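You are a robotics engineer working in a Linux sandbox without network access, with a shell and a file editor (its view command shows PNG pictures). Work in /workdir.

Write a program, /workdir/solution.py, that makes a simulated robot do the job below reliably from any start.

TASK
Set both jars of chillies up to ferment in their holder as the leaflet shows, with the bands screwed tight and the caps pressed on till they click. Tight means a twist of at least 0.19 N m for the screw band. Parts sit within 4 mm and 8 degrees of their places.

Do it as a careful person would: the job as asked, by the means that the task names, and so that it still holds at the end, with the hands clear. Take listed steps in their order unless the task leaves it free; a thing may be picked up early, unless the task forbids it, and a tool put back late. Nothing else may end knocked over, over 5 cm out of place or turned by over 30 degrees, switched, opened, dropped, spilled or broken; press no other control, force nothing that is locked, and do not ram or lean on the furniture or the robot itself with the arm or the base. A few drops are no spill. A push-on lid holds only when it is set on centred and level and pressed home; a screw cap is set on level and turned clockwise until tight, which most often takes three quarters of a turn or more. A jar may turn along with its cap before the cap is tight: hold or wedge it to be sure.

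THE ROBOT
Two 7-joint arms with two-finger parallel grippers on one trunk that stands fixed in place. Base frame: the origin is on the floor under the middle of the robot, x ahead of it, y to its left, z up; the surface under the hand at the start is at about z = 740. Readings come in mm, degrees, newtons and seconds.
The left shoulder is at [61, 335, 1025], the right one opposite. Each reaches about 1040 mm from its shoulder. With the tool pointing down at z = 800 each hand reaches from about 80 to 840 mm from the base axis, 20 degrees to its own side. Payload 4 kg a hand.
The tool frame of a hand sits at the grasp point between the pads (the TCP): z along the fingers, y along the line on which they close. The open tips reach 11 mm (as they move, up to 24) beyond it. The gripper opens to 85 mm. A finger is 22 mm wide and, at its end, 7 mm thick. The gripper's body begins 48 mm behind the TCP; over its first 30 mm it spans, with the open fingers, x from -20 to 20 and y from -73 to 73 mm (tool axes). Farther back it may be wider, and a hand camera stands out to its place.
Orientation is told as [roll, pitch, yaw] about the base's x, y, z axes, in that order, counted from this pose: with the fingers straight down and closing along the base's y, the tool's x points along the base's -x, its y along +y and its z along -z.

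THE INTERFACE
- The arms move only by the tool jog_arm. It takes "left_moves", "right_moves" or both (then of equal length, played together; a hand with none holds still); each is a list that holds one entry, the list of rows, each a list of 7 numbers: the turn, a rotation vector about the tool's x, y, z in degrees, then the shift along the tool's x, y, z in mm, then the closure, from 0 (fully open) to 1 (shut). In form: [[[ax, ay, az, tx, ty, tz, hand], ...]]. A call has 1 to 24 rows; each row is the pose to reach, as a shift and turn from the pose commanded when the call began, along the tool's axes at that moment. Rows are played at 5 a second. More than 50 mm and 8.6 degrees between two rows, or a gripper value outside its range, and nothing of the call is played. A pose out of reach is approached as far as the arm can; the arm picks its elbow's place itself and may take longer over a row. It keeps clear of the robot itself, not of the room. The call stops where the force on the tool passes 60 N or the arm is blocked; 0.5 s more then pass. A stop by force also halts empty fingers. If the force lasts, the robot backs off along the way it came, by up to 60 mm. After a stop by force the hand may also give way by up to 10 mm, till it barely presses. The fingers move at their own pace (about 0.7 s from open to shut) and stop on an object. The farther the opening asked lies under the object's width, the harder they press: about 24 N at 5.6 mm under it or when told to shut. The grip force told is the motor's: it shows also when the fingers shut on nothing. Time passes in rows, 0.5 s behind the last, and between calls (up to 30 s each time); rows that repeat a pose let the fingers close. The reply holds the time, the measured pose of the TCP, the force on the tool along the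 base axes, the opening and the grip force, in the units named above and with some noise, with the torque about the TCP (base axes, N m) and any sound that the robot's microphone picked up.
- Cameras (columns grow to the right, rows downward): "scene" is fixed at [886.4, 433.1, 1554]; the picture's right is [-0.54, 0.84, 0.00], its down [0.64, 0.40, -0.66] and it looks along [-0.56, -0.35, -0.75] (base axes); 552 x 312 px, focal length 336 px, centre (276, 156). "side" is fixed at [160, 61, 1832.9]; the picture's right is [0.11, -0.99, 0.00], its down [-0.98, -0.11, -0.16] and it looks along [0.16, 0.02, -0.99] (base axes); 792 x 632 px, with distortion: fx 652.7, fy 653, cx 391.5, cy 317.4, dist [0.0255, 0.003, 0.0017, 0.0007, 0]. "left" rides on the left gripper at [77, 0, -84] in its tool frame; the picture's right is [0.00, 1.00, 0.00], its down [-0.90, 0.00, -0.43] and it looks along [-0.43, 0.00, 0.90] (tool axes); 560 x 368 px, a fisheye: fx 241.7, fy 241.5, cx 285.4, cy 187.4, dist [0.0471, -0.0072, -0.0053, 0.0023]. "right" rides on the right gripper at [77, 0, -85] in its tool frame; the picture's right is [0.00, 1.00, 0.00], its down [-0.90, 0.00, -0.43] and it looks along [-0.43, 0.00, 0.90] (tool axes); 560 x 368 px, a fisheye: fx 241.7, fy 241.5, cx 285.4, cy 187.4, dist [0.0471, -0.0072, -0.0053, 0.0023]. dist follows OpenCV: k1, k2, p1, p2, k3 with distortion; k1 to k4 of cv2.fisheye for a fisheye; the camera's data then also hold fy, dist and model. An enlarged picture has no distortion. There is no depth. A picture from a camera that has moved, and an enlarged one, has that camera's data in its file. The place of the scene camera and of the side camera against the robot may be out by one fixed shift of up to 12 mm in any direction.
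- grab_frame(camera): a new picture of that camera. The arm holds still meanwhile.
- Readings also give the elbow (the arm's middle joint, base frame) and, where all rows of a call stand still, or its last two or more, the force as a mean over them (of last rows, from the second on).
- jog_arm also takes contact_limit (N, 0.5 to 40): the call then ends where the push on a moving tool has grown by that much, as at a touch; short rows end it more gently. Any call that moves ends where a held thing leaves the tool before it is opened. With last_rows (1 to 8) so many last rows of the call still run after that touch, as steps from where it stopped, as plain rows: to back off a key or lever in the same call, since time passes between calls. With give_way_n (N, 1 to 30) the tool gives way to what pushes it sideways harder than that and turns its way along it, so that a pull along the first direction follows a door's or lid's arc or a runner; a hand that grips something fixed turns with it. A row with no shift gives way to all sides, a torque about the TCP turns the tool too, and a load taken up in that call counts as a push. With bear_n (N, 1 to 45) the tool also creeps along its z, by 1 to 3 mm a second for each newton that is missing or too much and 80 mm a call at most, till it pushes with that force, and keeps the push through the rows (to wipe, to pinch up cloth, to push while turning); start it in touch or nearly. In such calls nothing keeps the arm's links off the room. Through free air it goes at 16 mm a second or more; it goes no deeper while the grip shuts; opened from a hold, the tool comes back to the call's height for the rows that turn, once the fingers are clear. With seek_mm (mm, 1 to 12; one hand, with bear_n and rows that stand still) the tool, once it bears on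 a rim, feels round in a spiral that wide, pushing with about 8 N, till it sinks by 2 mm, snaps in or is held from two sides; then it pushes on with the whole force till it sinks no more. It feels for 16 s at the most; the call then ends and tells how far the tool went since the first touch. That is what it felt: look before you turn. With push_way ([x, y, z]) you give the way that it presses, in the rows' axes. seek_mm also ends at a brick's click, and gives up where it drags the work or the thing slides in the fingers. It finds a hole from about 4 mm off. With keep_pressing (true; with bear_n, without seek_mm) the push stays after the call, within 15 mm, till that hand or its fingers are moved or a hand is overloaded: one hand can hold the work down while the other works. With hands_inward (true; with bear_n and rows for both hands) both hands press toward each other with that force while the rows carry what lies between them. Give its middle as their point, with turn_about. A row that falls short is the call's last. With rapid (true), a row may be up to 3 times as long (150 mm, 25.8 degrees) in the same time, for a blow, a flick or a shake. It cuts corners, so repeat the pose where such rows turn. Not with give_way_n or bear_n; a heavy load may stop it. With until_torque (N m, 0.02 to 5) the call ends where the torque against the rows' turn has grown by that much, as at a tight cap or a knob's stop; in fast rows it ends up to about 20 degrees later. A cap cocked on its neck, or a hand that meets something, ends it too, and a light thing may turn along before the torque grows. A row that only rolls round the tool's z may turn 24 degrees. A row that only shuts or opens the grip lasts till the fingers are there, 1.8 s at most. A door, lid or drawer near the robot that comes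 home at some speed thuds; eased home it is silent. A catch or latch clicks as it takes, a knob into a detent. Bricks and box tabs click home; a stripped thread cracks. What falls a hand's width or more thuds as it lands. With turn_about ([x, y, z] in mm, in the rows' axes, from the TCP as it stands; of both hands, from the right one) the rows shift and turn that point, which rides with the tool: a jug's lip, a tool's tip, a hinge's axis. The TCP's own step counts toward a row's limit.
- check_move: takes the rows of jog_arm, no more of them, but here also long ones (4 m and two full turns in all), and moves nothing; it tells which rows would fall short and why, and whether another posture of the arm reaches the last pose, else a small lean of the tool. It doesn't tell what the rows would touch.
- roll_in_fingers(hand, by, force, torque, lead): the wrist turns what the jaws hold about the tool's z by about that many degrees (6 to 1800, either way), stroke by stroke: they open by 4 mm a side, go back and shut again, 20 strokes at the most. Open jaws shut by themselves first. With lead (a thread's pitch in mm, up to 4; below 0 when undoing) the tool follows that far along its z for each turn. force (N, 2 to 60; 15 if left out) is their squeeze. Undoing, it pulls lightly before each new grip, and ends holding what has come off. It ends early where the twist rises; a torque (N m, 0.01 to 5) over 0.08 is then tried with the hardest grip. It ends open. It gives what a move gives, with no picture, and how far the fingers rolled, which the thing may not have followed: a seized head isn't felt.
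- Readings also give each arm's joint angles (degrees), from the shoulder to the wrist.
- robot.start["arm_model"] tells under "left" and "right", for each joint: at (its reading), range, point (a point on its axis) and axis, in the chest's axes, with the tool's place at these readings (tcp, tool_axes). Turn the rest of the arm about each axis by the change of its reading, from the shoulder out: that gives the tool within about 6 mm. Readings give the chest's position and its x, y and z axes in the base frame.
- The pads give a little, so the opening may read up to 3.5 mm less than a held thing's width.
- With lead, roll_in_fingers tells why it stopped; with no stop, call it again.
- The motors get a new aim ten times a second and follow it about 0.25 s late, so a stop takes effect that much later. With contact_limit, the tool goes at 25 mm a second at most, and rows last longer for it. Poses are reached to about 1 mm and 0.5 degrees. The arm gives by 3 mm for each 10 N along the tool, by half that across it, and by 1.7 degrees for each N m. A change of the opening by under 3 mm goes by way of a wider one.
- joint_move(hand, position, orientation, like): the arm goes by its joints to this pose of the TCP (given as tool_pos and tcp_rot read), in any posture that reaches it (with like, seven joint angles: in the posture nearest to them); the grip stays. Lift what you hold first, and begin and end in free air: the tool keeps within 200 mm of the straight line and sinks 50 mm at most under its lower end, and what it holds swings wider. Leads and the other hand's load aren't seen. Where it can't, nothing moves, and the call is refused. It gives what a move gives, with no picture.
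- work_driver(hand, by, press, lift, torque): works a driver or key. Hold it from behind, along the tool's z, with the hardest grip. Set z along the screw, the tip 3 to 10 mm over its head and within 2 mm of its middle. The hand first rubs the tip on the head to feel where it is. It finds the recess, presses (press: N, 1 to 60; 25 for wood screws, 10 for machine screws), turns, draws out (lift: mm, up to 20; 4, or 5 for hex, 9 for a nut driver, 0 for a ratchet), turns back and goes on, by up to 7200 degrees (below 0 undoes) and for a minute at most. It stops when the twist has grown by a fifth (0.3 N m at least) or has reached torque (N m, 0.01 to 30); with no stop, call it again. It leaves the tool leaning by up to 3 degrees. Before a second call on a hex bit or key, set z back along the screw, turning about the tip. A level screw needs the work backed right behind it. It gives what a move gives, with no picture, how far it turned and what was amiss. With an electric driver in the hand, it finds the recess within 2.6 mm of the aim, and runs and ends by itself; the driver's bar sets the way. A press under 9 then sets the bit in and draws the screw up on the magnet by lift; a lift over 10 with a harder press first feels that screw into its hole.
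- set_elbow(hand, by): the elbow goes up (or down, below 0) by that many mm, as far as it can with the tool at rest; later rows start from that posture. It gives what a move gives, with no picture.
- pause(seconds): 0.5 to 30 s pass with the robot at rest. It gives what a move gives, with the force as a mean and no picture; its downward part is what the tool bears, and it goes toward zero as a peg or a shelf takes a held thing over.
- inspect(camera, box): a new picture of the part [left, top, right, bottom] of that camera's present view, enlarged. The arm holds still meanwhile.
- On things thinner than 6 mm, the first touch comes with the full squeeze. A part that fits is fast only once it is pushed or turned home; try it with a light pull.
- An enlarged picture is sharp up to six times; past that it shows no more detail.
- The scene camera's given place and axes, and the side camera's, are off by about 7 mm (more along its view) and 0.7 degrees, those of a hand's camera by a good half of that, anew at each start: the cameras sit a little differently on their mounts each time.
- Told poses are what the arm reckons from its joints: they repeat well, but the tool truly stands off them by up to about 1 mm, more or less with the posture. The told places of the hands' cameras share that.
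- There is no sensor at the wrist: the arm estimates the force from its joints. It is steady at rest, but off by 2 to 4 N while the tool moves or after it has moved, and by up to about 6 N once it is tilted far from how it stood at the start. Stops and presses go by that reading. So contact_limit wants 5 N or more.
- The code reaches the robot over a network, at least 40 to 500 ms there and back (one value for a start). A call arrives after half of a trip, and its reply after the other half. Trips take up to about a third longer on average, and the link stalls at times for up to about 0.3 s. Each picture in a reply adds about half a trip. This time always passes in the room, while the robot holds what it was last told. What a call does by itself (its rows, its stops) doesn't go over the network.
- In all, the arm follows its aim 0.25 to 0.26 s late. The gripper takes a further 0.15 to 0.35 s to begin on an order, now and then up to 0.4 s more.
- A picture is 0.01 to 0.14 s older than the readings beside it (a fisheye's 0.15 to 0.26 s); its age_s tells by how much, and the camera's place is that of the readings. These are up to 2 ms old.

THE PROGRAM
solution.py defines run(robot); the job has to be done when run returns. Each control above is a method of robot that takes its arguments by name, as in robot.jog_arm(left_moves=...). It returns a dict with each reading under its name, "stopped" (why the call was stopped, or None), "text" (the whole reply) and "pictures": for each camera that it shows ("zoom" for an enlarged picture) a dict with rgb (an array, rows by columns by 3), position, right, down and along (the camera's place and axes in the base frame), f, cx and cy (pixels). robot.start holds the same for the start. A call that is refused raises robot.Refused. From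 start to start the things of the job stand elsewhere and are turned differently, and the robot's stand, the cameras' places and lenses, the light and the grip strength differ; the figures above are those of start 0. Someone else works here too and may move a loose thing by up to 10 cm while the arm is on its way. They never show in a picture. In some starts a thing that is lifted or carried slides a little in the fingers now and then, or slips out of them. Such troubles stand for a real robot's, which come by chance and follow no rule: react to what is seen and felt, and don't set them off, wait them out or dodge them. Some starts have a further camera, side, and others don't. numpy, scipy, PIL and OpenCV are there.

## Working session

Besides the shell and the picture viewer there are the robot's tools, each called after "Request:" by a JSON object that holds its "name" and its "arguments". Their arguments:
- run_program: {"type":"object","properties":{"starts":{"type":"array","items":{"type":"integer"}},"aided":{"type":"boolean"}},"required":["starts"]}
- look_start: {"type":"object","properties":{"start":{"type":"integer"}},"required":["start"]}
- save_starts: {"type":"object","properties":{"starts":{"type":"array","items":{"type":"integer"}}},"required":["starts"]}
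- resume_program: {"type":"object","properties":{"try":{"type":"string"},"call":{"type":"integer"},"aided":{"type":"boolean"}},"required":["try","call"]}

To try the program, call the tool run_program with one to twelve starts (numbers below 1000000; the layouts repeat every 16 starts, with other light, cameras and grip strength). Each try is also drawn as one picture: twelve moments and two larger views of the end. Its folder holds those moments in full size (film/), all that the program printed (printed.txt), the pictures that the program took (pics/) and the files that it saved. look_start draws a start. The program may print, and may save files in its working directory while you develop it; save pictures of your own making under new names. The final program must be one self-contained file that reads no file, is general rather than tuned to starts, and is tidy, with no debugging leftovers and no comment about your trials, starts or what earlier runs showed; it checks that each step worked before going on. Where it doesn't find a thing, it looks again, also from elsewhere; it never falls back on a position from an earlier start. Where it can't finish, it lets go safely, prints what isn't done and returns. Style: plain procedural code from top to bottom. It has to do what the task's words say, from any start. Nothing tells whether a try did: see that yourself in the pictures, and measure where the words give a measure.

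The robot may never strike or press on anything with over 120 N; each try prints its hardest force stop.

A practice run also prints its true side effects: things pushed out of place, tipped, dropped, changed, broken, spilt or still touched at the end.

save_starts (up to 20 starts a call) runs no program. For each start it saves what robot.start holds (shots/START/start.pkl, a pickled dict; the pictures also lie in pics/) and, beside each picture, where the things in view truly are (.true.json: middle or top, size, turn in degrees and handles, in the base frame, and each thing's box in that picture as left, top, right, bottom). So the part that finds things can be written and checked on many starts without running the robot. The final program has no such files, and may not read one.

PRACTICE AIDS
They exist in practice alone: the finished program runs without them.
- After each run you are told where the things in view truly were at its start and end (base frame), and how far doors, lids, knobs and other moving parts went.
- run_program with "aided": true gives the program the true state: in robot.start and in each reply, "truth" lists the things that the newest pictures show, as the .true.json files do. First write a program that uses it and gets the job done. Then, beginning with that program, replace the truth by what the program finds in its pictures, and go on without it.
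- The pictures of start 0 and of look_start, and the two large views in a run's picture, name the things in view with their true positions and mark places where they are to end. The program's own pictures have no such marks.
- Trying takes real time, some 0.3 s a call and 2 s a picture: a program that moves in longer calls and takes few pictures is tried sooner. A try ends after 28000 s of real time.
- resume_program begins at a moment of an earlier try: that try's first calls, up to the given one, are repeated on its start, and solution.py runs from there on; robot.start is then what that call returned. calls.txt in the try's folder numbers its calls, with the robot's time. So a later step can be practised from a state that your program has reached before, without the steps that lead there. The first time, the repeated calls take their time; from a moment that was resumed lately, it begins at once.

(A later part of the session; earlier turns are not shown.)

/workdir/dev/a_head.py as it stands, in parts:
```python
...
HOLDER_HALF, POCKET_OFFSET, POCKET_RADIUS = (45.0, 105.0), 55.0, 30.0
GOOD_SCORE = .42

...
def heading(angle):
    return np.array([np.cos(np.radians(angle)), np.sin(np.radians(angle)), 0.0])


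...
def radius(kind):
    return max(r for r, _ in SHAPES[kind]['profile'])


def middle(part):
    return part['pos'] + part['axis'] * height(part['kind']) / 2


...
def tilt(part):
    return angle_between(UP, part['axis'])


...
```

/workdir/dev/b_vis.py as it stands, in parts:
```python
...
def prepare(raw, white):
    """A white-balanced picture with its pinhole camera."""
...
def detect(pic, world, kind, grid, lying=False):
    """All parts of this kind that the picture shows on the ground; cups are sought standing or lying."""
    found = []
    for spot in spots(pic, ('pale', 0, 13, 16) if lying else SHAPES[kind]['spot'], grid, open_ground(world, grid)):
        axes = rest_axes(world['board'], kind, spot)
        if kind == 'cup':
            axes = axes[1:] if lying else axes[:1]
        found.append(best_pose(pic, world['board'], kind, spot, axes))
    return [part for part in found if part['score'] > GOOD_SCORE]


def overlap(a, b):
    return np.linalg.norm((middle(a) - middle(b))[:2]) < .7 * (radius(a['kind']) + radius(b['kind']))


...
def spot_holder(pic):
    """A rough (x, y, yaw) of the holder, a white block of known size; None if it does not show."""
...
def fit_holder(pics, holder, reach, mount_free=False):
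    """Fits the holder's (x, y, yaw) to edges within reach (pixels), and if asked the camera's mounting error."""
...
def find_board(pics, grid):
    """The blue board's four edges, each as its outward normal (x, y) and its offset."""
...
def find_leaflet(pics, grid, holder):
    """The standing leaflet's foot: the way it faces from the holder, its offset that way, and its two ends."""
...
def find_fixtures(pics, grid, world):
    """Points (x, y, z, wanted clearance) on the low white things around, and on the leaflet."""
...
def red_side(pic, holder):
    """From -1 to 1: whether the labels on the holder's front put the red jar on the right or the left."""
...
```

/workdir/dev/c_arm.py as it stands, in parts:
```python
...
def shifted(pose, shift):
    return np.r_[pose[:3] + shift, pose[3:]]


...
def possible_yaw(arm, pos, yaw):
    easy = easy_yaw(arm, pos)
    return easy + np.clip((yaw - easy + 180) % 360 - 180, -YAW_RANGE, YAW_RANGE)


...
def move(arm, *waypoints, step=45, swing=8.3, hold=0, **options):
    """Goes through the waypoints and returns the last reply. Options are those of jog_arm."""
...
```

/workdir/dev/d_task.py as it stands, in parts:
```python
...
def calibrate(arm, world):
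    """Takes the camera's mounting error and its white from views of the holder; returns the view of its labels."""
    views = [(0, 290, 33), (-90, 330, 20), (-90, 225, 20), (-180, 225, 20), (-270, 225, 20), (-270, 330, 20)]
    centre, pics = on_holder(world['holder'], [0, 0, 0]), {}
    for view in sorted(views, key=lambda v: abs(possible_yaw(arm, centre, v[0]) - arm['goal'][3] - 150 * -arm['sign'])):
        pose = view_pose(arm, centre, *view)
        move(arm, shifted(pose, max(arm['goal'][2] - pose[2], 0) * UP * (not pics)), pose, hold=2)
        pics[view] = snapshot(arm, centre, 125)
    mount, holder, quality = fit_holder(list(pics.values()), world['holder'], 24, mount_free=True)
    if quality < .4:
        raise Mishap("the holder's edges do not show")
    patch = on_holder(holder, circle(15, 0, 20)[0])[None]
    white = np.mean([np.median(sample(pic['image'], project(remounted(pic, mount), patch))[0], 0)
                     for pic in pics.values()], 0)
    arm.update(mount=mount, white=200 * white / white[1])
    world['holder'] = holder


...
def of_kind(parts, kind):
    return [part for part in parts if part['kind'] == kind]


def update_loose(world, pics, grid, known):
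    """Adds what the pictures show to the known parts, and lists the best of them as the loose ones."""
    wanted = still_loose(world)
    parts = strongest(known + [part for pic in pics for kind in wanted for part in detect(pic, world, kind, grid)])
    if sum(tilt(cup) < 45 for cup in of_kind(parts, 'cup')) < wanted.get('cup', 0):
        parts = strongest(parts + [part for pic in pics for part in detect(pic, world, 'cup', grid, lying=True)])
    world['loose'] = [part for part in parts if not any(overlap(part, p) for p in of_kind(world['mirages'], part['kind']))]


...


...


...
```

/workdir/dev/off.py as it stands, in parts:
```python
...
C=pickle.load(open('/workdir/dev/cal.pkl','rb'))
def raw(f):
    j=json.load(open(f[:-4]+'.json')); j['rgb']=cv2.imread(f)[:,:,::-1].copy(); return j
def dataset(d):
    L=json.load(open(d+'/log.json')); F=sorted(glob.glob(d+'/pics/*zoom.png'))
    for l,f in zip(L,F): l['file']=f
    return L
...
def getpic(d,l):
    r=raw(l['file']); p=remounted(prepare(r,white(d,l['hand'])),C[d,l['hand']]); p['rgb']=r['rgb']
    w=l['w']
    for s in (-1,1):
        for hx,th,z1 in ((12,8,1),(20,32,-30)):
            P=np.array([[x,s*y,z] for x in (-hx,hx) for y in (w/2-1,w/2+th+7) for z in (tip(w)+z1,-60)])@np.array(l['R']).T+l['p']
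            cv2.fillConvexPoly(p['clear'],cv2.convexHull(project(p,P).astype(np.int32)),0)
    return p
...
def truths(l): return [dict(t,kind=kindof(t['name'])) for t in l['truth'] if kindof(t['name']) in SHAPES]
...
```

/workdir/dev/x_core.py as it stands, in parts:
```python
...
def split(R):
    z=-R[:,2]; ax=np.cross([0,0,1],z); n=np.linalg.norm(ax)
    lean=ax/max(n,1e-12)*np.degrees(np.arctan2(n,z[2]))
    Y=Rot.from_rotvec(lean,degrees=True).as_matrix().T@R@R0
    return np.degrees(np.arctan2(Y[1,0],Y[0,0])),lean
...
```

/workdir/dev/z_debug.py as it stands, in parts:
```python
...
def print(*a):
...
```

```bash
        point = on_holder(world['holder'], [ahead - 50, arm['sign'] * aside, -25])
        pose = view_pose(arm, point, -90 * arm['sign'] * camera_side, 420, 13)
        move(arm, within_reach(arm, shifted(arm['goal'], max(1000 - arm['goal'][2], 0) * UP)), pose, hold=2)
        pics.append(snapshot(arm, point, 400))
    return pics


def complete(world, kinds):
    return all(len(of_kind(world['loose'], kind)) >= still_loose(world)[kind] for kind in kinds)


def survey(arms, world, rounds, kinds):
    """Looks over the whole board, from one set of viewpoints after another, till these kinds are all found."""
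    for views in rounds:
        for arm in sorted(arms, key=lambda arm: arm['parked']):
            if complete(world, kinds):
                return
            make_way(arms, arm)
            update_loose(world, survey_pictures(arm, world, views), table_grid(world), world['loose'])


def table_grid(world):
    return plan_grid(world['holder'], (360, 560), 2)


def get_bearings(arms):
    """Calibrates both cameras, and finds the holder, the board, the leaflet and the parts."""
    make_way(arms, arms[0])
    world = dict(holder=find_holder(arms[0]), fixtures=np.empty((0, 4)), loose=[], mirages=[], stacks=[])
    pics = []
    for arm in arms:
        make_way(arms, arm)
        calibrate(arm, world)
        world['stacks'] = world['stacks'] or read_labels(arm, world)
        pics += survey_pictures(arm, world, SURVEYS[0])
    grid = table_grid(world)
    world.update(board=find_board(pics, grid), leaflet=find_leaflet(pics, grid, world['holder']))
    update_loose(world, pics, grid, [])
    survey(arms, world, SURVEYS[1:], still_loose(world))
    world['fixtures'] = find_fixtures(pics, grid, world)
    return world


# ---------------------------------------------------------------- taking a part

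def grasp_options(arm, part):
    """Poses (cost, pose) that put the pads on either side of the part, whatever stands in the way."""
    (width, level), slope = SHAPES[part['kind']]['grip'], tilt(part)
    if slope > 60:
        level, sinks, pitches = height(part['kind']) - 10, (8, 5, 3), (40, 50, 60, 75, 90)
    else:
        sinks, pitches = (0, -3), (0, slope / 2, slope) if slope > 5 else (0,)
    for spin in bearing(part['axis']) * (slope > 5) + np.arange(0, 360, 90 if slope > 60 else 15):
        for pitch in {sign * p for p in pitches for sign in (-1, 1)}:
            frame = turn(lean_to(part['axis'])) @ turn(spin * UP) @ DOWN @ turn([0, pitch, 0])
            for rank, sink in enumerate(sinks):
                pos = part['pos'] + level * part['axis'] - (fingertip(width) - sink) * frame[:, 2]
                pose = pose_from(pos, frame, easy_yaw(arm, pos))
                lean, twist = np.linalg.norm(pose[4:]), abs(pose[3] - easy_yaw(arm, pos))
                if lean < 52 and twist < YAW_RANGE:
                    yield .6 * rank + .04 * abs(pitch) + .01 * lean + .002 * abs(pose[3] - arm['goal'][3]), pose


def backed_off(pose, part, gap):
    """The grasp drawn back along the fingers till their tips are this far from the part."""
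    along = frame_of(pose)[:, 2]
    depth = ((surface(part) - pose[:3]) @ along).min()
    return shifted(pose, (depth - gap - fingertip(SHAPES[part['kind']]['grip'][0])) * along)


def hover_pose(arm, pose, part):
    hover = backed_off(pose, part, 45)
    return within_reach(arm, shifted(hover, max(858 - hover[2], 0) * UP))


def plan_grasp(arm, world, part):
    """The best grasp that is clear and in reach, and the opening for it; None if there is none."""
    width, cloud = SHAPES[part['kind']]['grip'][0], obstacles(world, but=part)
    floor = plan_grid(middle(part), (100, 100), 4).reshape(-1, 3)
    floor[:, 2] = ground(world['board'] + [0, 0, 2], floor)
    cloud = np.vstack([cloud[np.hypot(*(cloud[:, :2] - part['pos'][:2]).T) < 260], with_margin(floor, 1.5)])
    options = []
    for cost, pose in grasp_options(arm, part):
        if np.linalg.norm(wrist_offset(arm, backed_off(pose, part, 10))) < WRIST_REACH + 10:
            for extra, penalty in ((18, 0), (8, 1)):
                share = min(room(cloud, pose, width + extra, width), 1)
                if share > .1:
                    options.append((cost + penalty + 6 * (1 - share), pose, width + extra))
    refused = []
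    for _, pose, opening in sorted(options, key=lambda option: option[0]):
        if len(refused) < 14 and all(np.abs(pose - other)[3:].max() > 4 for other in refused):
            if reachable(arm, route(arm, world, hover_pose(arm, pose, part)) + [pose]):
                return pose, opening
            refused.append(pose)
    return None


def grounded(world, part):
    """A part that stands flat on the ground, with its height and axis made exact."""
    if tilt(part) < 4 and abs(hover_gap(world['board'], part)) < 4:
        part = dict(part, axis=UP)
        return dict(part, pos=part['pos'] - hover_gap(world['board'], part) * UP)
    return part


def look_closely(arm, world, part):
    """Notes what stands around a part now, and returns a picture of the part and its pose in it."""
    kind, centre = part['kind'], middle(part)
    known = [dict(p, score=p['score'] / 2) if np.abs(middle(p) - centre)[:2].max() < 110 else p for p in world['loose']]
    update_loose(world, [snapshot(arm, centre, 400)], plan_grid(centre, (140, 140), 2), known)
    pic = snapshot(arm, centre, 26 + height(kind) / 2 + radius(kind) / 2)
    found = detect(pic, world, kind, plan_grid(centre, (45, 45), 1.5), lying=kind == 'cup' and tilt(part) > 45)
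    if hover_gap(world['board'], part) > 8:
        found = [fit([pic], part, 4)]
    world['loose'] = [p for p in world['loose'] if p['kind'] != kind or not overlap(p, part)]
    seen = max(found, key=lambda p: p['score'], default=None)
    if not seen or seen['score'] < GOOD_SCORE:
        raise Mishap(f'the {kind} is not where it was')
    seen = fit([pic], seen, 1.3, (30, 3, 10))
    world['loose'] = strongest([dict(seen, score=1)] + world['loose'])
    return pic, seen


def flipped(part):
    return dict(part, pos=top(part), axis=-part['axis'])


def closed_end(arm, world, bell):
    """The way a lying bell's closed end points: its open end shows dark."""
    brightness = []
    for guess in (bell, flipped(bell)):
        travel(arm, world, view_pose(arm, guess['pos'], bearing(guess['axis']), 220, 27))
        pic = snapshot(arm, middle(guess), 45)
        guess = fit([pic], slide(pic, guess, 6), 3, (30, 3, 5))
        end, side = (circle(2.5, 0, 12)[0] @ turn(lean_to(guess['axis'])).T + centre
                     for centre in (guess['pos'] + 3 * UP, middle(guess) + 8 * UP))
        values = sample(pic['image'][..., 0], project(pic, np.array([end, side]))).mean(1)
        brightness.append(values[0] / max(values[1], .01))
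    return bell['axis'] * (1 if brightness[0] < brightness[1] else -1)


def approach(arm, world, part):
    """Hovers over a part till it is measured from where it will be taken; returns the picture, part and grasp."""
    pic, way = None, None
    for _ in range(4):
        if part['kind'] == 'bell' and tilt(part) > 60:
            way = closed_end(arm, world, part) if way is None else way
            part = part if part['axis'] @ way > 0 else flipped(part)
        grasp = plan_grasp(arm, world, grounded(world, part))
        if grasp is None:
            break
        hover, arm['opening'] = hover_pose(arm, grasp[0], part), min(grasp[1], 85)
        if pic and np.abs(hover - arm['goal']).max() < 12:
            return pic, part, grasp[0]
        travel(arm, world, hover)
        pic, part = look_closely(arm, world, part)
    raise Mishap(f"no clear grasp of the {part['kind']} was found")


def take(arm, world, part):
    kind = part['kind']
    first_pic, part, grasp = approach(arm, world, part)
    planned = grounded(world, part)
    move(arm, shifted(backed_off(grasp, part, 12), 0), step=25, hold=2)
    pic = snapshot(arm, middle(part), 20 + height(kind) / 2 + radius(kind) / 2)
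    part = grounded(world, fit([first_pic, pic], part, 2, (30, 3, 10)))
    if rate(pic, fit([pic], part, 1.3)) < GOOD_SCORE / 2:
        raise Mishap(f'the {kind} is not where it was')
    level = SHAPES[kind]['grip'][1]
    grasp = shifted(grasp, part['pos'] - planned['pos'] + level * (part['axis'] - planned['axis']))
    move(arm, backed_off(grasp, part, 8), grasp, step=5, contact_limit=8)
    if np.linalg.norm((arm['pose'] - grasp)[:3]) > 3:
        raise Mishap(f'the fingers met something beside the {kind}')
    opening = arm['opening']
    set_fingers(arm, 0)
    if abs(arm['width'] + .7 - SHAPES[kind]['grip'][0]) > 3.5:
        set_fingers(arm, opening)
        raise Mishap(f'the fingers did not close on the {kind}')
    held = in_hand(arm, part)
    arm['held'] = dict(held, pos=held['pos'] - [0, (held['pos'] + level * held['axis'])[1], 0])
    world['loose'] = [p for p in world['loose'] if not overlap(p, part)]
    move(arm, shifted(arm['goal'], 30 * UP), step=15)


# ---------------------------------------------------------------- putting it in place

def pocket(world, stack):
    return on_holder(world['holder'], [0, stack['side'] * POCKET_OFFSET, POCKET_FLOOR_Z - HOLDER_Z])


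def stack_top(stack):
    return max([HOLDER_Z] + [top(part)[2] for part in stack['parts']])


def measure_held(arm):
    """Looks at how the part lies in the fingers, where it may have slid or tipped."""
    part, frame = carried(arm), frame_of(arm['pose'])
    pic = snapshot(arm, middle(part), 20 + height(part['kind']) / 2 + radius(part['kind']) / 2)
    pads = part['pos'] + SHAPES[part['kind']]['grip'][1] * part['axis']
    best = fit([pic], part, 2, (10, 10, 10))
    for slid, tipped in [(s, t) for t in (0, -8, 8, -16, 16) for s in (0, 4, 8)] * int(best['score'] < .75):
        tip = turn(tipped * frame[:, 1])
        guess = dict(part, pos=pads + tip @ (part['pos'] - pads) - slid * UP, axis=tip @ part['axis'])
        guess = fit([pic], slide(pic, guess, 4.5), 3, (10, 10, 10))
        best = guess if guess['score'] > best['score'] + .05 else best
    if best['score'] > GOOD_SCORE:
        arm['held'] = in_hand(arm, best)


def sight_target(arm, world, stack):
    """The middle (x, y) of what is to take the held part, seen past that part."""
    below = {'band': 'lid', 'cup': 'lid', 'bell': 'cup', 'cap': 'cup'}.get(arm['held']['kind'])
    if below:
        part = of_kind(stack['parts'], below)[0]
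        part = dict(part, kind='grommet') if below == 'lid' else part
        pic = snapshot(arm, top(part), 40)
        hide(pic, surface(carried(arm)))
        seen = fit([pic], part, 3, (30, .5, 1))
        if seen['score'] > GOOD_SCORE:
            return top(seen)[:2]
        if below == 'cup':
            return top(part)[:2]
    pic = snapshot(arm, on_holder(world['holder'], [0, stack['side'] * 30, 0]), 130)
    for part in [carried(arm)] + [part for s in world['stacks'] for part in s['parts']]:
        hide(pic, surface(part))
    _, holder, quality = fit_holder([pic], world['holder'], 10)
    if quality < .2:
        raise Mishap('the holder is not where it was')
    world['holder'] = holder
    return pocket(world, stack)[:2]


def upright_pose(arm, foot, yaw):
    """The hand's pose that stands the held part upright with its foot here."""
    pose = pose_of([0, 0, 0], yaw)
    pose[4:] = -lean_to(carried(arm, pose)['axis'])
    return shifted(pose, foot - carried(arm, pose)['pos'])


def placing_yaw(arm, world, foot):
    """A yaw at which the hand, leaning as the held part needs, is clear and in reach."""
    if np.linalg.norm(upright_pose(arm, foot, 0)[4:]) < 10:
        return arm['goal'][3]
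    cloud, easy = obstacles(world), easy_yaw(arm, foot)
    poses = [upright_pose(arm, foot + 8 * UP, yaw) for yaw in easy + np.arange(-180, 181, 20)]
    poses = [pose for pose in poses if room(cloud, pose, arm['width'] + 14, arm['width']) > 1]
    for pose in sorted(poses, key=lambda p: abs(np.linalg.norm(wrist_offset(arm, p)) - 520) + .5 * abs(p[3] - easy)):
        if reachable(arm, route(arm, world, pose) + [shifted(pose, -25 * UP)]):
            return pose[3]
    raise Mishap(f"the {arm['held']['kind']} cannot be turned upright")


def release_height(arm, stack, yaw):
    """How low the held part's foot is to go: to its seat, or till the fingers near the mouth it drops into."""
    kind = arm['held']['kind']
    seat = POCKET_FLOOR_Z + SHAPES[kind]['seat']
    if kind not in ('weight', 'bell'):
        return seat
    pose = upright_pose(arm, np.zeros(3), yaw)
    lowest = min((pose[:3] + frame_of(pose) @ [x, 0, fingertip(arm['width'])])[2] for x in (-11, 11))
    return max(seat, stack_top(stack) + (-3 if kind == 'weight' else 3) - lowest)


def lower(arm, level):
    """Lowers the held part till its foot is at this level or it touches; returns how far it stayed above."""
    for limit in (6, 7):
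        above = carried(arm)['pos'][2] - level
        reply = move(arm, shifted(arm['goal'], -above * UP), step=3, contact_limit=limit)
        if not reply['stopped'] or carried(arm)['pos'][2] - level < 5:
            break
    return carried(arm)['pos'][2] - level


def press(arm, force, hold=3, **options):
    """Presses straight down; returns whether something clicked."""
    way = (-UP @ frame_of(arm['goal'])).tolist()
    return 'heard' in move(arm, hold=hold, bear_n=force, push_way=way, **options)['text']


def let_go(arm):
    kind, arm['held'] = arm['held']['kind'], None
    set_fingers(arm, SHAPES[kind]['grip'][0] + (6 if kind == 'weight' else 14))
    move(arm, shifted(arm['goal'], 35 * UP), step=12)


def put(arm, world, stack):
    """Puts the held part onto the stack and lets go; returns where it should be now."""
    kind, centre = arm['held']['kind'], pocket(world, stack)
    for nudge in ((0, 0), (0, 0), (1.5, 0), (-1.5, 0), (0, 1.5), (0, -1.5)):
        view = pose_of([centre[0] - 38, centre[1], 0], -180)
        lowest = min(surface(carried(arm, view))[:, 2].min(), -fingertip(arm['width']))
        travel(arm, world, within_reach(arm, shifted(view, (stack_top(stack) + 38 - lowest) * UP)))
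        measure_held(arm)
        foot = np.r_[sight_target(arm, world, stack) + nudge, stack_top(stack)]
        yaw = placing_yaw(arm, world, foot)
        if np.linalg.norm(upright_pose(arm, foot, yaw)[4:]) > 10:
            travel(arm, world, upright_pose(arm, foot + 30 * UP, yaw))
        move(arm, upright_pose(arm, foot + 25 * UP, yaw), upright_pose(arm, foot + 5 * UP, yaw), step=15)
        level, overshoot = release_height(arm, stack, yaw), 0 if kind in ('weight', 'bell') else 3
        above = lower(arm, level - overshoot) - overshoot
        if kind == 'cap':
            stack['clicked'] = press(arm, 10) or press(arm, 19)
        if above < 2.5 or kind == 'cap':
            let_go(arm)
            return dict(kind=kind, pos=np.r_[foot[:2], POCKET_FLOOR_Z + SHAPES[kind]['seat']], axis=UP)
        move(arm, shifted(arm['goal'], 25 * UP), step=12)
    raise Mishap(f'the {kind} does not go into its place')


def set_down(arm, world, near):
    """Stands the held part on the free spot of the board that is nearest to a place."""
    grid = plan_grid(world['holder'], (200, 360), 10).reshape(-1, 3) + BOARD_Z * UP
    grid = grid[(grid[:, :2] @ world['board'][:, :2].T - world['board'][:, 2]).max(1) < -35]
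    crowding = np.maximum(85 - cKDTree(obstacles(world)[:, :2]).query(grid[:, :2])[0], 0)
    stretch = np.maximum(np.hypot(*(grid - arm['shoulder'])[:, :2].T) - 630, 0)
    foot = grid[np.argmin(np.hypot(*(grid - near)[:, :2].T) + 20 * (crowding + stretch))]
    yaw = placing_yaw(arm, world, foot + 10 * UP)
    travel(arm, world, upright_pose(arm, foot + 25 * UP, yaw))
    measure_held(arm)
    move(arm, upright_pose(arm, foot + 10 * UP, yaw), step=10)
    lower(arm, BOARD_Z - 3)
    world['loose'].insert(0, dict(carried(arm), score=1))
    let_go(arm)


def look_at_placed(arm, world, part):
    """The best fit of a part that was just put in place; if it does not show, it is sought from other sides."""
    best = dict(part, score=0)
    for yaw, slant in ((arm['goal'][3], 22), (-100, 28), (-260, 28)):
        distance = 185 if part['kind'] == 'weight' else 165
        travel(arm, world, view_pose(arm, top(part), yaw, distance, slant))
        pic = snapshot(arm, middle(part), 22 + height(part['kind']) / 2 + radius(part['kind']) / 2)
        guesses = [fit([pic], part, 3, (30, 3, 4))]
        if guesses[0]['score'] < .6:
            guesses += [fit([pic], slide(pic, dict(part, pos=part['pos'] + z * UP), 9), 4) for z in (0, 5, 10)]
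        best = max([best] + guesses, key=lambda p: p['score'])
        if best['score'] > GOOD_SCORE:
            break
    return best


def sits_right(part, meant):
    shift = part['pos'] - meant['pos']
    return np.hypot(*shift[:2]) < 4 and abs(shift[2]) < 3.5 and tilt(part) < 7


# ---------------------------------------------------------------- bands and caps

BAND_SCREWED_DOWN = 89.0


def screw_down(arm, world, band):
    """Turns the band by its side, pressing lightly so that the jar stays, till it sinks no further."""
    width, level = SHAPES['band']['grip']
    foot, easy = band['pos'].copy(), easy_yaw(arm, band['pos'])
    arm['opening'] = width + 16
    for stroke in range(7):
        grasp = pose_of(foot + (level + fingertip(width)) * UP, easy + 130)
        move(arm, shifted(np.r_[grasp[:3], arm['goal'][3:]], 22 * UP), shifted(grasp, 22 * UP), step=20)
        move(arm, grasp, step=8, hold=1)
        set_fingers(arm, 0)
        if abs(arm['width'] - width) > 4:
            set_fingers(arm, width + 16)
            raise Mishap('the fingers did not close on the band')
        before = arm['pose'][2]
        move(arm, arm['goal'] - pose_of([0, 0, 0], 250), swing=11, bear_n=8)
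        sunk = before - arm['pose'][2]
        set_fingers(arm, width + 16)
        foot[2] = max(foot[2] - sunk, POCKET_FLOOR_Z + BAND_SCREWED_DOWN)
        if stroke >= 2 and sunk < 1.8:
            break
    move(arm, shifted(arm['goal'], 35 * UP), step=12)
    return dict(band, pos=np.r_[foot[:2], POCKET_FLOOR_Z + BAND_SCREWED_DOWN])


def touch_top(arm, part, opening, yaw):
    """Sets the fingertips onto the top of a part."""
    arm['opening'] = opening
    pose = pose_of(top(part) + fingertip(opening) * UP, yaw)
    move(arm, shifted(np.r_[pose[:3], arm['goal'][3:]], 30 * UP), shifted(pose, 30 * UP), hold=2)
    move(arm, shifted(pose, 10 * UP), step=10)
    move(arm, shifted(pose, -4 * UP), step=3, contact_limit=6)


def lift_off(arm):
    press(arm, 3, hold=2)
    move(arm, shifted(arm['goal'], 35 * UP), step=10)


def tighten(arm, band):
    """Turns the band by its top, pressing so hard that the jar is wedged on the pocket's floor; True once tight."""
    for force in (30, 34, 38):
        touch_top(arm, band, 36, easy_yaw(arm, band['pos']) + 40)
        resting = np.array(move(arm, hold=2, bear_n=force)[arm['side'] + '_wrist_torque'])
        reply = move(arm, arm['goal'] - pose_of([0, 0, 0], 60), swing=5, bear_n=force, until_torque=.4)
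        twist = reply[arm['side'] + '_wrist_torque'][2] - resting[2]
        lift_off(arm)
        if 'torque' in (reply['stopped'] or '') or twist > .28:
            return True
    return False


def press_home(arm, cap):
    touch_top(arm, cap, 10, arm['goal'][3])
    clicked = press(arm, 20) or press(arm, 32)
    lift_off(arm)
    return clicked


# ---------------------------------------------------------------- the job

def span(arm, point):
    return np.hypot(*(point - arm['shoulder'])[:2])


def ranked_arms(arms, part, place):
    """The arms that reach the part, first the one that has least to stretch to it and to its place."""
    able = [arm for arm in arms if span(arm, part['pos']) < 700] or arms
    return sorted(able, key=lambda arm: max(span(arm, part['pos']), span(arm, place), 520) + 20 * arm['parked'])


def fetch_and_put(arm, world, stack, part):
    """One try at bringing a loose part onto the stack."""
    kind, place = part['kind'], pocket(world, stack)
    take(arm, world, part)
    if span(arm, place) > 680:
        set_down(arm, world, place)
        raise Mishap(f'the {kind} is handed over by way of the board')
    meant = put(arm, world, stack)
    seen = look_at_placed(arm, world, meant)
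    if kind == 'cap' and not stack['clicked'] and seen['score'] > GOOD_SCORE and tilt(seen) < 10:
        stack['clicked'] = press_home(arm, seen)
        seen = look_at_placed(arm, world, meant)
    if seen['score'] < GOOD_SCORE:
        raise Mishap(f'the {kind} does not show in its place')
    if not sits_right(seen, meant):
        world['loose'].insert(0, dict(seen, score=1))
        raise Mishap(f'the {kind} sits askew')
    stack['parts'].append(dict(meant, pos=np.r_[seen['pos'][:2], meant['pos'][2]]))


def recover(arm, world):
    """Gets the hand free after a mishap; what it holds is stood on the board."""
    try:
        move(arm, within_reach(arm, shifted(arm['goal'], 40 * UP)), step=15)
        if arm['held']:
            set_down(arm, world, arm['pose'][:3])
    except (Mishap, arm['robot'].Refused) as trouble:
        print(f'While getting clear: {trouble}')


def add_part(arms, world, stack, kind):
    """Brings the next part onto a stack, trying again after a mishap; returns the arm that did it, or None."""
    failures = 0
    for attempt in range(8):
        arm = min(arms, key=lambda arm: arm['parked'])
        try:
            survey(arms, world, SURVEYS, [kind])
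            parts = of_kind(world['loose'], kind)[:still_loose(world)[kind]]
            if not parts:
                return None
            part = max(parts, key=lambda p: stack['side'] * p['pos'][1] + 1000 * (p['pos'][2] > HOLDER_Z))
            able = ranked_arms(arms, part, pocket(world, stack))
            arm = able[failures // 2 % len(able)]
            make_way(arms, arm)
            fetch_and_put(arm, world, stack, part)
            return arm
        except (Mishap, arm['robot'].Refused) as trouble:
            print(f"{stack['jar']}: {trouble}")
            failures += 1
            recover(arm, world)
    return None


def close_band(arm, world, stack):
    """Screws the stack's band down and tight; True if it is."""
    for _ in range(3):
        try:
            meant = screw_down(arm, world, stack['parts'][-1])
            seen = look_at_placed(arm, world, meant)
            stack['parts'][-1] = dict(seen, axis=UP) if seen['score'] > GOOD_SCORE else meant
            if sits_right(seen, meant) and tighten(arm, dict(meant, pos=np.r_[seen['pos'][:2], meant['pos'][2]])):
                return True
        except (Mishap, arm['robot'].Refused) as trouble:
            print(f"{stack['jar']}: {trouble}")
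            recover(arm, world)
    return False


def assemble(arms, world):
    """Works through the leaflet's steps, each for both jars; returns what is left undone."""
    undone, stacks = [], sorted(world['stacks'], key=lambda stack: stack['side'])
    for step in ['jar'] + ON_EACH_JAR:
        for stack in list(stacks):
            arm = add_part(arms, world, stack, stack['jar'] if step == 'jar' else step)
            if arm is None:
                undone.append(f"{stack['jar']}: the {step} and all after it are not in place")
                stacks = [other for other in stacks if other is not stack]
            elif step == 'band' and not close_band(arm, world, stack):
                undone.append(f"{stack['jar']}: the band may not be tight")
            elif step == 'cap' and not stack['clicked']:
                undone.append(f"{stack['jar']}: the cap was not heard to click")
        stacks.reverse()
    return undone


def run(robot):
    arms = [new_arm(robot, 'left'), new_arm(robot, 'right')]
    try:
        undone = assemble(arms, get_bearings(arms))
    except (Mishap, robot.Refused) as trouble:
        undone = [f'the jars are not set up: {trouble}']
    for arm in arms:
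        park(arm)
    print('Not done: ' + '; '.join(undone) if undone else 'Both jars are set up.')
E
cat > dev/z_debug.py <<'E'


# ======== development wrappers
import pickle as _pk, time as _tm, json as _js, builtins as _bi, traceback as _tb
np.set_printoptions(precision=1, suppress=True, linewidth=220)
_D = dict(calls=0, t=0, truth=[], npic=0, world=None, arms=None)
def _log(*a):
    with open('log.txt', 'a') as f: f.write('%4d %6.1f ' % (_D['calls'], _D['t']) + ' '.join(map(str, a)) + '\n')
def print(*a):
    _log('PRINT', *a); _bi.print('[%d]' % _D['calls'], *a)
class _Rob:
    def __init__(s, r): s.r = r; s.start = r.start; s.Refused = r.Refused
    def __getattr__(s, n):
        def f(**k):
            _D['calls'] += 1
            try: r = getattr(s.r, n)(**k)
            except s.r.Refused as e: _log('REFUSED', n, e); raise
            _D['t'] = r.get('time', _D['t']) or _D['t']; _D['last'] = r
            if r.get('truth'): T = r['truth']; _D['truth'] = T['things'] if isinstance(T, dict) else T
            if n == 'inspect': _D['npic'] += 1
            if n == 'check_move' and 'every row is in reach' not in r['text']: _log('  CHECK', r['text'][:330].replace('\n', ' | '))
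            return r
        return f
def _kind(n): return n[:-11] + ' jar' if n.endswith('jar') else n.split()[-1]
def _desc(p):
    s = '%s %s tilt %.1f score %.2f' % (p['kind'], p['pos'], tilt(p), p.get('score', -1))
    T = [t for t in _D['truth'] if _kind(t['name']) == p['kind']]
    if T:
        t = min(T, key=lambda t: np.linalg.norm(middle(p) - t['centre'])); s += ' | err %s tilt %s yaw %s' % (middle(p) - t['centre'], t.get('tilt'), t.get('yaw'))
    return s
def _wrap(name, after=None, before=None):
    f = globals()[name]
    def g(*a, **k):
        if before: before(*a, **k)
        t0 = _tm.process_time(); r = f(*a, **k)
        if after: after(r, _tm.process_time() - t0, *a, **k)
        return r
    globals()[name] = g
def _mv(r, dt, arm, *w, **k):
    s = arm['side']; h = [l for l in r['text'].split('\n') if 'heard' in l or 'seek' in l or 'short' in l]
    _log('   mv', s[0], arm['pose'][:6], 'e', (arm['pose'] - w[-1])[:3] if w else '', 'F', r[s + '_contact_force'], 'Tz', r[s + '_wrist_torque'][2], 'w', arm['width'],
         {a: b for a, b in k.items() if a not in ('step', 'hold', 'swing', 'push_way')} or '', (r['stopped'] or '')[:70], h or '')
_wrap('move', _mv)
def _snap(r, dt, arm, *a):
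    r['n'] = _D['npic']
    with open('snaps.pkl', 'ab') as f: _pk.dump(dict(n=_D['npic'], call=_D['calls'], arm={k: v for k, v in arm.items() if k not in ('robot', 'camera')}, args=a, truth=_D['truth'], by=_tb.extract_stack()[-3].name,
                                                     world=_D['world'] and {k: v for k, v in _D['world'].items() if k != 'fixtures'}), f)
_wrap('snapshot', _snap)
_wrap('fit_holder', lambda r, dt, *a, **k: _log('  holder', np.round(r[0], 2).tolist(), np.round(r[1], 2).tolist(), 'q %.2f cpu %.1f' % (r[2], dt)))
_wrap('red_side', lambda r, dt, *a: _log('  labels %.2f' % r))
def _ul(r, dt, world, pics, grid, known):
    _D['world'] = world; _log('  loose', len(world['loose']), 'of', sum(still_loose(world).values()), 'cpu %.1f' % dt)
    if grid.shape[0] > 300:
        for p in world['loose']: _log('     ', _desc(p))
        _log('     leaflet', world['leaflet'])
_wrap('update_loose', _ul)
_wrap('plan_grasp', lambda r, dt, arm, world, part: _log('  grasp', r and (r[0], r[1]), 'cpu %.1f' % dt))
_wrap('look_closely', lambda r, dt, *a: _log('  CLOSE', _desc(r[1]), 'cpu %.1f' % dt))
_wrap('closed_end', lambda r, dt, *a: _log('  closed end', r))
_wrap('measure_held', lambda r, dt, arm: _log('  HELD', _desc(carried(arm)), 'tool', arm['held']['pos'], np.degrees(arm['held']['axis'][:2])), lambda arm: _log('  prior', arm['held']['pos'], np.degrees(arm['held']['axis'][:2])))
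_wrap('sight_target', lambda r, dt, arm, world, stack: _log('  TARGET', r, 'pocket', pocket(world, stack)[:2]))
_wrap('lower', lambda r, dt, arm, level: _log('  LOWER above %.1f' % r, 'foot', carried(arm)['pos'] - [0, 0, 762]))
_wrap('look_at_placed', lambda r, dt, arm, world, part: _log('  PLACED', _desc(r), 'shift', r['pos'] - part['pos']))
def _yaws(arm, band):
    if _D['truth']:
        _real_snapshot(arm, middle(band), 70); _log('  YAWS', [(_kind(t['name']), t['yaw']) for t in _D['truth'] if np.hypot(*(t['centre'] - band['pos'])[:2]) < 10 and _kind(t['name']) in ('band', 'red jar', 'green jar')])
_real_snapshot = snapshot
_wrap('tighten', lambda r, dt, arm, band: (_log('  TIGHT', r), _yaws(arm, band)), _yaws)
def _save(arms, world, stack, kind):
    _log('=====', stack['jar'], kind)
    _pk.dump(([{k: v for k, v in a.items() if k != 'robot'} for a in arms], world), open('state_%d.pkl' % _D['calls'], 'wb'))
_wrap('add_part', None, _save)
_run = run
def run(robot):
    robot = _Rob(robot)
    try:
        if _RESUME:
            arms, world = _pk.load(open(_RESUME[0], 'rb')); _D['world'] = world
            for a in arms: a['robot'] = robot
            for side, kind in _RESUME[1]:
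                stack = [s for s in world['stacks'] if s['jar'][0] == side][0]
                arm = add_part(arms, world, stack, kind)
                if kind == 'band': close_band(arm, world, stack)
        else: _run(robot)
    except Exception: print(_tb.format_exc())
_RESUME = None
E
cat > dev/build.sh <<'E'
#!/bin/bash
cd /workdir; cat dev/a_head.py dev/b_vis.py dev/c_arm.py dev/d_task.py > /tmp/final.py
if [ "$1" = final ]; then cp /tmp/final.py solution.py; else cat /tmp/final.py dev/z_debug.py > solution.py; [ -n "$1" ] && echo "$1" >> solution.py; fi
python3 -c "import ast;ast.parse(open('solution.py').read())"; python3 -m pyflakes /tmp/final.py 2>/dev/null; wc -l /tmp/final.py
E
chmod +x dev/build.sh; dev/build.sh
```

```text
1344 /tmp/final.py
```

```bash
cd /workdir; wc -l dev/[a-dz]_*.py; grep -n "^def \|^class " /tmp/final.py | awk '{print $2}' | sed 's/(.*//' | sort | uniq -d; grep -c "" solution.py; grep -n "^# -----" /tmp/final.py
```

```text
  126 dev/a_head.py
  400 dev/b_vis.py
  234 dev/c_arm.py
  584 dev/d_task.py
   86 dev/z_debug.py
 1430 total
1430
67:# ---------------------------------------------------------------- geometry
127:# ---------------------------------------------------------------- pictures
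210:# ---------------------------------------------------------------- fitting the parts
399:# ---------------------------------------------------------------- holder, board and leaflet
528:# ---------------------------------------------------------------- the arms
701:# ---------------------------------------------------------------- keeping clear
762:# ---------------------------------------------------------------- looking round
873:# ---------------------------------------------------------------- taking a part
1014:# ---------------------------------------------------------------- putting it in place
1176:# ---------------------------------------------------------------- bands and caps
1239:# ---------------------------------------------------------------- the job
```

```bash
cd /workdir; cat > dev/t_surv.py <<'E'
exec(open('dev/off.py').read()); exec(open('dev/c_arm.py').read()+open('dev/d_task.py').read())
for d in sorted({k[0] for k in C}):
    if sys.argv[1:] and d.split('start')[-1] not in sys.argv[1:]: continue
    L=dataset(d); t0=time.time()
    f=L[0]; H0=spot_holder(prepare(raw(f['file']),np.full(3,200.)))
    cp=[prepare(raw(l['file']),np.full(3,200.)) for l in L if l['tag']=='calib' and l['hand']=='left']
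    m,H,q=fit_holder(cp,H0,24,True); tc=time.time()-t0
    lab=red_side(getpic(d,[l for l in L if l['tag']=='calib' and l['hand']=='left'][-1]),H)
    Ls=[l for l in L if l['tag']=='survey']; pics=[getpic(d,l) for l in Ls]
    world=dict(holder=H,loose=[],mirages=[],stacks=[]); grid=table_grid(world)
    world.update(board=find_board(pics,grid),leaflet=find_leaflet(pics,grid,H)); t1=time.time()
    update_loose(world,pics,grid,[]); t2=time.time(); parts=world['loose']
    T={}
    for l in Ls:
        for t in truths(l): T[tuple(t['centre'])]=t
    lf=world['leaflet']
    print(d[5:],'dm',m-C[d,'left'][:6],H,'q %.2f %.1fs lab %.2f'%(q,tc,lab),'leaf',lf['way'],round(lf['foot']-H[:2]@heading(lf['way'])[:2]),round(lf['ends'][1]-lf['ends'][0]),'n',len(parts),len(T),'time %.1f'%(t2-t1))
    for t in T.values():
        c=[p for p in parts if p['kind']==t['kind'] and np.linalg.norm(middle(p)-t['centre'])<15]
        if not c: print('   MISS',t['kind'],t['centre'],t['tilt']); continue
        e=middle(c[0])-t['centre']
        if abs(e).max()>4.5 or abs(tilt(c[0])-t['tilt'])>7 or c[0]['score']<.65: print('   off',t['kind'],e,'tilt %.0f/%d score %.2f'%(tilt(c[0]),t['tilt'],c[0]['score']))
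    fp=[(c['kind'],round(float(c['score']),2),middle(c).round().tolist(),round(tilt(c))) for c in parts if not any(c['kind']==t['kind'] and np.linalg.norm(middle(c)-t['centre'])<15 for t in T.values())]
    if fp: print('   false',fp)
    fx=find_fixtures(pics,grid,world)
E
python3 dev/t_surv.py
```

```text
004_start0 dm [-0.01 -0.03  0.01  0.01 -0.02  0.15] [468.53  59.79   0.19] q 0.87 0.7s lab 0.00 leaf -8 151 452 n 22 14 time 5.0
   false [('bell', 0.7, [250.0, -145.0, 768.0], 3), ('weight', 0.54, [264.0, 64.0, 763.0], 1), ('cup', 0.51, [642.0, 157.0, 773.0], 1), ('cup', 0.5, [650.0, 180.0, 773.0], 1), ('weight', 0.49, [266.0, 13.0, 767.0], 28), ('weight', 0.47, [528.0, -380.0, 753.0], 1), ('weight', 0.44, [610.0, -374.0, 753.0], 1), ('weight', 0.42, [268.0, 379.0, 766.0], 23)]
004_start12 dm [-0.02  0.05 -0.01 -0.01 -0.02  0.12] [569.36   9.38   0.14] q 1.00 0.4s lab 0.00 leaf -5 146 450 n 17 15 time 5.4
   MISS cup [486.0, 15.0, 766.0] 90
   MISS red jar [626.0, 239.0, 800.0] 0
   false [('weight', 0.59, [486.0, 13.0, 763.0], 1), ('weight', 0.48, [338.0, 100.0, 756.0], 17), ('weight', 0.45, [716.0, -422.0, 757.0], 12), ('cup', 0.43, [611.0, -408.0, 773.0], 1)]
004_start3 dm [-1.08 -0.23 -0.23  0.04 -0.29  0.08] [519.71 159.89   0.43] q 0.65 0.5s lab 0.00 leaf 12 152 452 n 23 14 time 5.0
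   off red jar [-3.07  0.04 -0.06] tilt 21/14 score 0.63
   false [('cup', 0.57, [660.0, 192.0, 773.0], 2), ('cup', 0.55, [694.0, -48.0, 773.0], 1), ('cup', 0.52, [641.0, -262.0, 773.0], 1), ('cup', 0.51, [678.0, 60.0, 773.0], 1), ('cup', 0.49, [564.0, -265.0, 773.0], 1), ('weight', 0.48, [665.0, -272.0, 752.0], 1), ('weight', 0.47, [365.0, 204.0, 763.0], 1), ('weight', 0.47, [563.0, 285.0, 763.0], 2), ('weight', 0.43, [591.0, -275.0, 753.0], 1)]
005_start1 dm [ 0.08 -0.15  0.25  0.01 -0.01  0.14] [522.23   9.05   0.2 ] q 0.69 0.5s lab 0.00 leaf 0 146 450 n 21 14 time 4.0
   off red jar [-0.55  1.37 -1.69] tilt 0/0 score 0.47
   MISS green jar [469.0, -282.0, 800.0] 0
   false [('cup', 0.59, [481.0, -276.0, 782.0], 1), ('weight', 0.5, [665.0, -421.0, 752.0], 1), ('cup', 0.46, [463.0, -295.0, 783.0], 2), ('cup', 0.46, [563.0, -406.0, 773.0], 2), ('weight', 0.44, [251.0, -54.0, 753.0], 2), ('weight', 0.43, [367.0, 49.0, 763.0], 1), ('bell', 0.43, [643.0, -503.0, 750.0], 93), ('weight', 0.42, [372.0, -27.0, 763.0], 0)]
005_start10 dm [-0.06  0.02  0.04  0.01 -0.    0.01] [520.92  10.94   0.02] q 0.87 0.5s lab 0.00 leaf -5 173 454 n 22 14 time 5.1
   MISS green jar [474.0, -368.0, 800.0] 0
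   false [('cup', 0.52, [672.0, -33.0, 773.0], 1), ('cup', 0.51, [685.0, 108.0, 773.0], 1), ('cup', 0.49, [587.0, 106.0, 783.0], 1), ('weight', 0.48, [662.0, -420.0, 761.0], 27), ('weight', 0.47, [269.0, -195.0, 753.0], 1), ('cup', 0.45, [566.0, -413.0, 773.0], 1), ('weight', 0.44, [366.0, 50.0, 763.0], 1), ('weight', 0.44, [366.0, -33.0, 763.0], 0), ('cup', 0.44, [589.0, 32.0, 783.0], 1)]
005_start11 dm [ 0.65  0.3   0.09 -0.03  0.12 -0.1 ] [570.24  59.55  -0.26] q 0.76 0.5s lab 0.00 leaf 1 137 450 n 20 14 time 4.0
   false [('weight', 0.55, [350.0, 149.0, 759.0], 18), ('weight', 0.51, [371.0, 198.0, 769.0], 27), ('weight', 0.5, [636.0, -373.0, 753.0], 1), ('weight', 0.48, [713.0, -372.0, 753.0], 1), ('weight', 0.45, [414.0, 102.0, 763.0], 1), ('weight', 0.44, [355.0, 98.0, 760.0], 17)]
005_start13 dm [ 0.1   0.08 -0.05 -0.01  0.04 -0.24] [519.02 160.23  -0.3 ] q 0.97 0.5s lab 0.00 leaf 1 141 448 n 16 14 time 4.2
   MISS red jar [532.0, 532.0, 800.0] 0
   false [('weight', 0.49, [670.0, -272.0, 757.0], 15), ('cup', 0.46, [565.0, -264.0, 774.0], 2), ('cup', 0.43, [641.0, -266.0, 773.0], 2)]
005_start15 dm [-0.19 -0.1  -0.    0.01 -0.06  0.33] [570.62 109.61   0.41] q 1.00 0.5s lab 0.00 leaf -1 138 448 n 18 14 time 4.0
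   false [('weight', 0.48, [417.0, 148.0, 763.0], 0), ('cup', 0.47, [687.0, -310.0, 773.0], 1), ('cup', 0.45, [614.0, -315.0, 774.0], 2), ('weight', 0.45, [636.0, -1.0, 763.0], 2)]
005_start2 dm [-0.02  0.06 -0.13 -0.01 -0.01  0.08] [521.18  60.32   0.1 ] q 0.88 0.5s lab 0.00 leaf -6 173 451 n 17 14 time 4.4
   MISS green jar [512.0, -258.0, 800.0] 0
   false [('weight', 0.59, [518.0, -236.0, 763.0], 0), ('cup', 0.49, [564.0, -364.0, 773.0], 1), ('cup', 0.46, [641.0, -365.0, 773.0], 1), ('weight', 0.43, [425.0, -16.0, 763.0], 1)]
005_start7 dm [-0.04 -0.02 -0.05  0.01 -0.03  0.16] [519.66 -38.1    0.19] q 0.99 0.4s lab 0.00 leaf 0 166 450 n 21 14 time 3.6
   off green jar [-0.09  0.23 -0.73] tilt 0/0 score 0.46
   false [('weight', 0.49, [279.0, 61.0, 756.0], 15), ('weight', 0.48, [666.0, -468.0, 757.0], 13), ('weight', 0.47, [645.0, 33.0, 763.0], 1), ('cup', 0.46, [639.0, -463.0, 773.0], 1), ('cup', 0.45, [399.0, 80.0, 782.0], 2), ('cup', 0.44, [397.0, 160.0, 784.0], 1), ('cup', 0.42, [566.0, -463.0, 773.0], 1)]
```

```bash
cd /workdir; python3 - <<'E'
def sub(f,a,b,n=1):
    s=open(f).read(); assert s.count(a)>=1,(f,a); open(f,'w').write(s.replace(a,b))
sub('dev/b_vis.py',"return [part for part in found if part['score'] > GOOD_SCORE]","return [part for part in found if part['score'] > (GOOD_SCORE if 'jar' in kind else SURE_SCORE)]")
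sub('dev/a_head.py',"GOOD_SCORE = .42","GOOD_SCORE, SURE_SCORE = .42, .6")
sub('dev/d_task.py',"    world['loose'] = [part for part in parts if not any(overlap(part, p) for p in of_kind(world['mirages'], part['kind']))]","    world['loose'] = parts")
sub('dev/d_task.py',"loose=[], mirages=[], stacks","loose=[], stacks")
sub('dev/b_vis.py',"""    return np.linalg.norm((middle(a) - middle(b))[:2]) < .7 * (radius(a['kind']) + radius(b['kind']))""","""    return np.linalg.norm((middle(a) - middle(b))[:2]) < max(.7 * (radius(a['kind']) + radius(b['kind'])), 21)""")
sub('dev/d_task.py',"""    for view in sorted(views, key=lambda v: abs(possible_yaw(arm, centre, v[0]) - arm['goal'][3] - 150 * -arm['sign'])):""","""    for view in sorted(views, key=lambda v: -arm['sign'] * possible_yaw(arm, centre, v[0])):""")
sub('dev/d_task.py',"""views = [(0, 290, 33), (-90, 330, 20),""","""views = [(-90, 330, 20),""")
sub('dev/d_task.py',"""from views of the holder; returns the view of its labels.""","""from views of the holder.""")
sub('dev/d_task.py',"move(arm, shifted(backed_off(grasp, part, 12), 0), step=25, hold=2)","move(arm, backed_off(grasp, part, 12), step=25, hold=2)")
E
python3 dev/t_surv.py | grep -v "^00" ; dev/build.sh
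```

```text
   MISS red jar [626.0, 239.0, 800.0] 0
   false [('cup', 0.73, [356.0, 82.0, 766.0], 90), ('cup', 0.61, [420.0, -24.0, 764.0], 92)]
   off red jar [-3.07  0.04 -0.06] tilt 21/14 score 0.63
   off red jar [-0.55  1.37 -1.69] tilt 0/0 score 0.47
   MISS green jar [469.0, -282.0, 800.0] 0
   MISS green jar [474.0, -368.0, 800.0] 0
   MISS red jar [532.0, 532.0, 800.0] 0
   MISS green jar [512.0, -258.0, 800.0] 0
   off green jar [-0.09  0.23 -0.73] tilt 0/0 score 0.46
1344 /tmp/final.py
```

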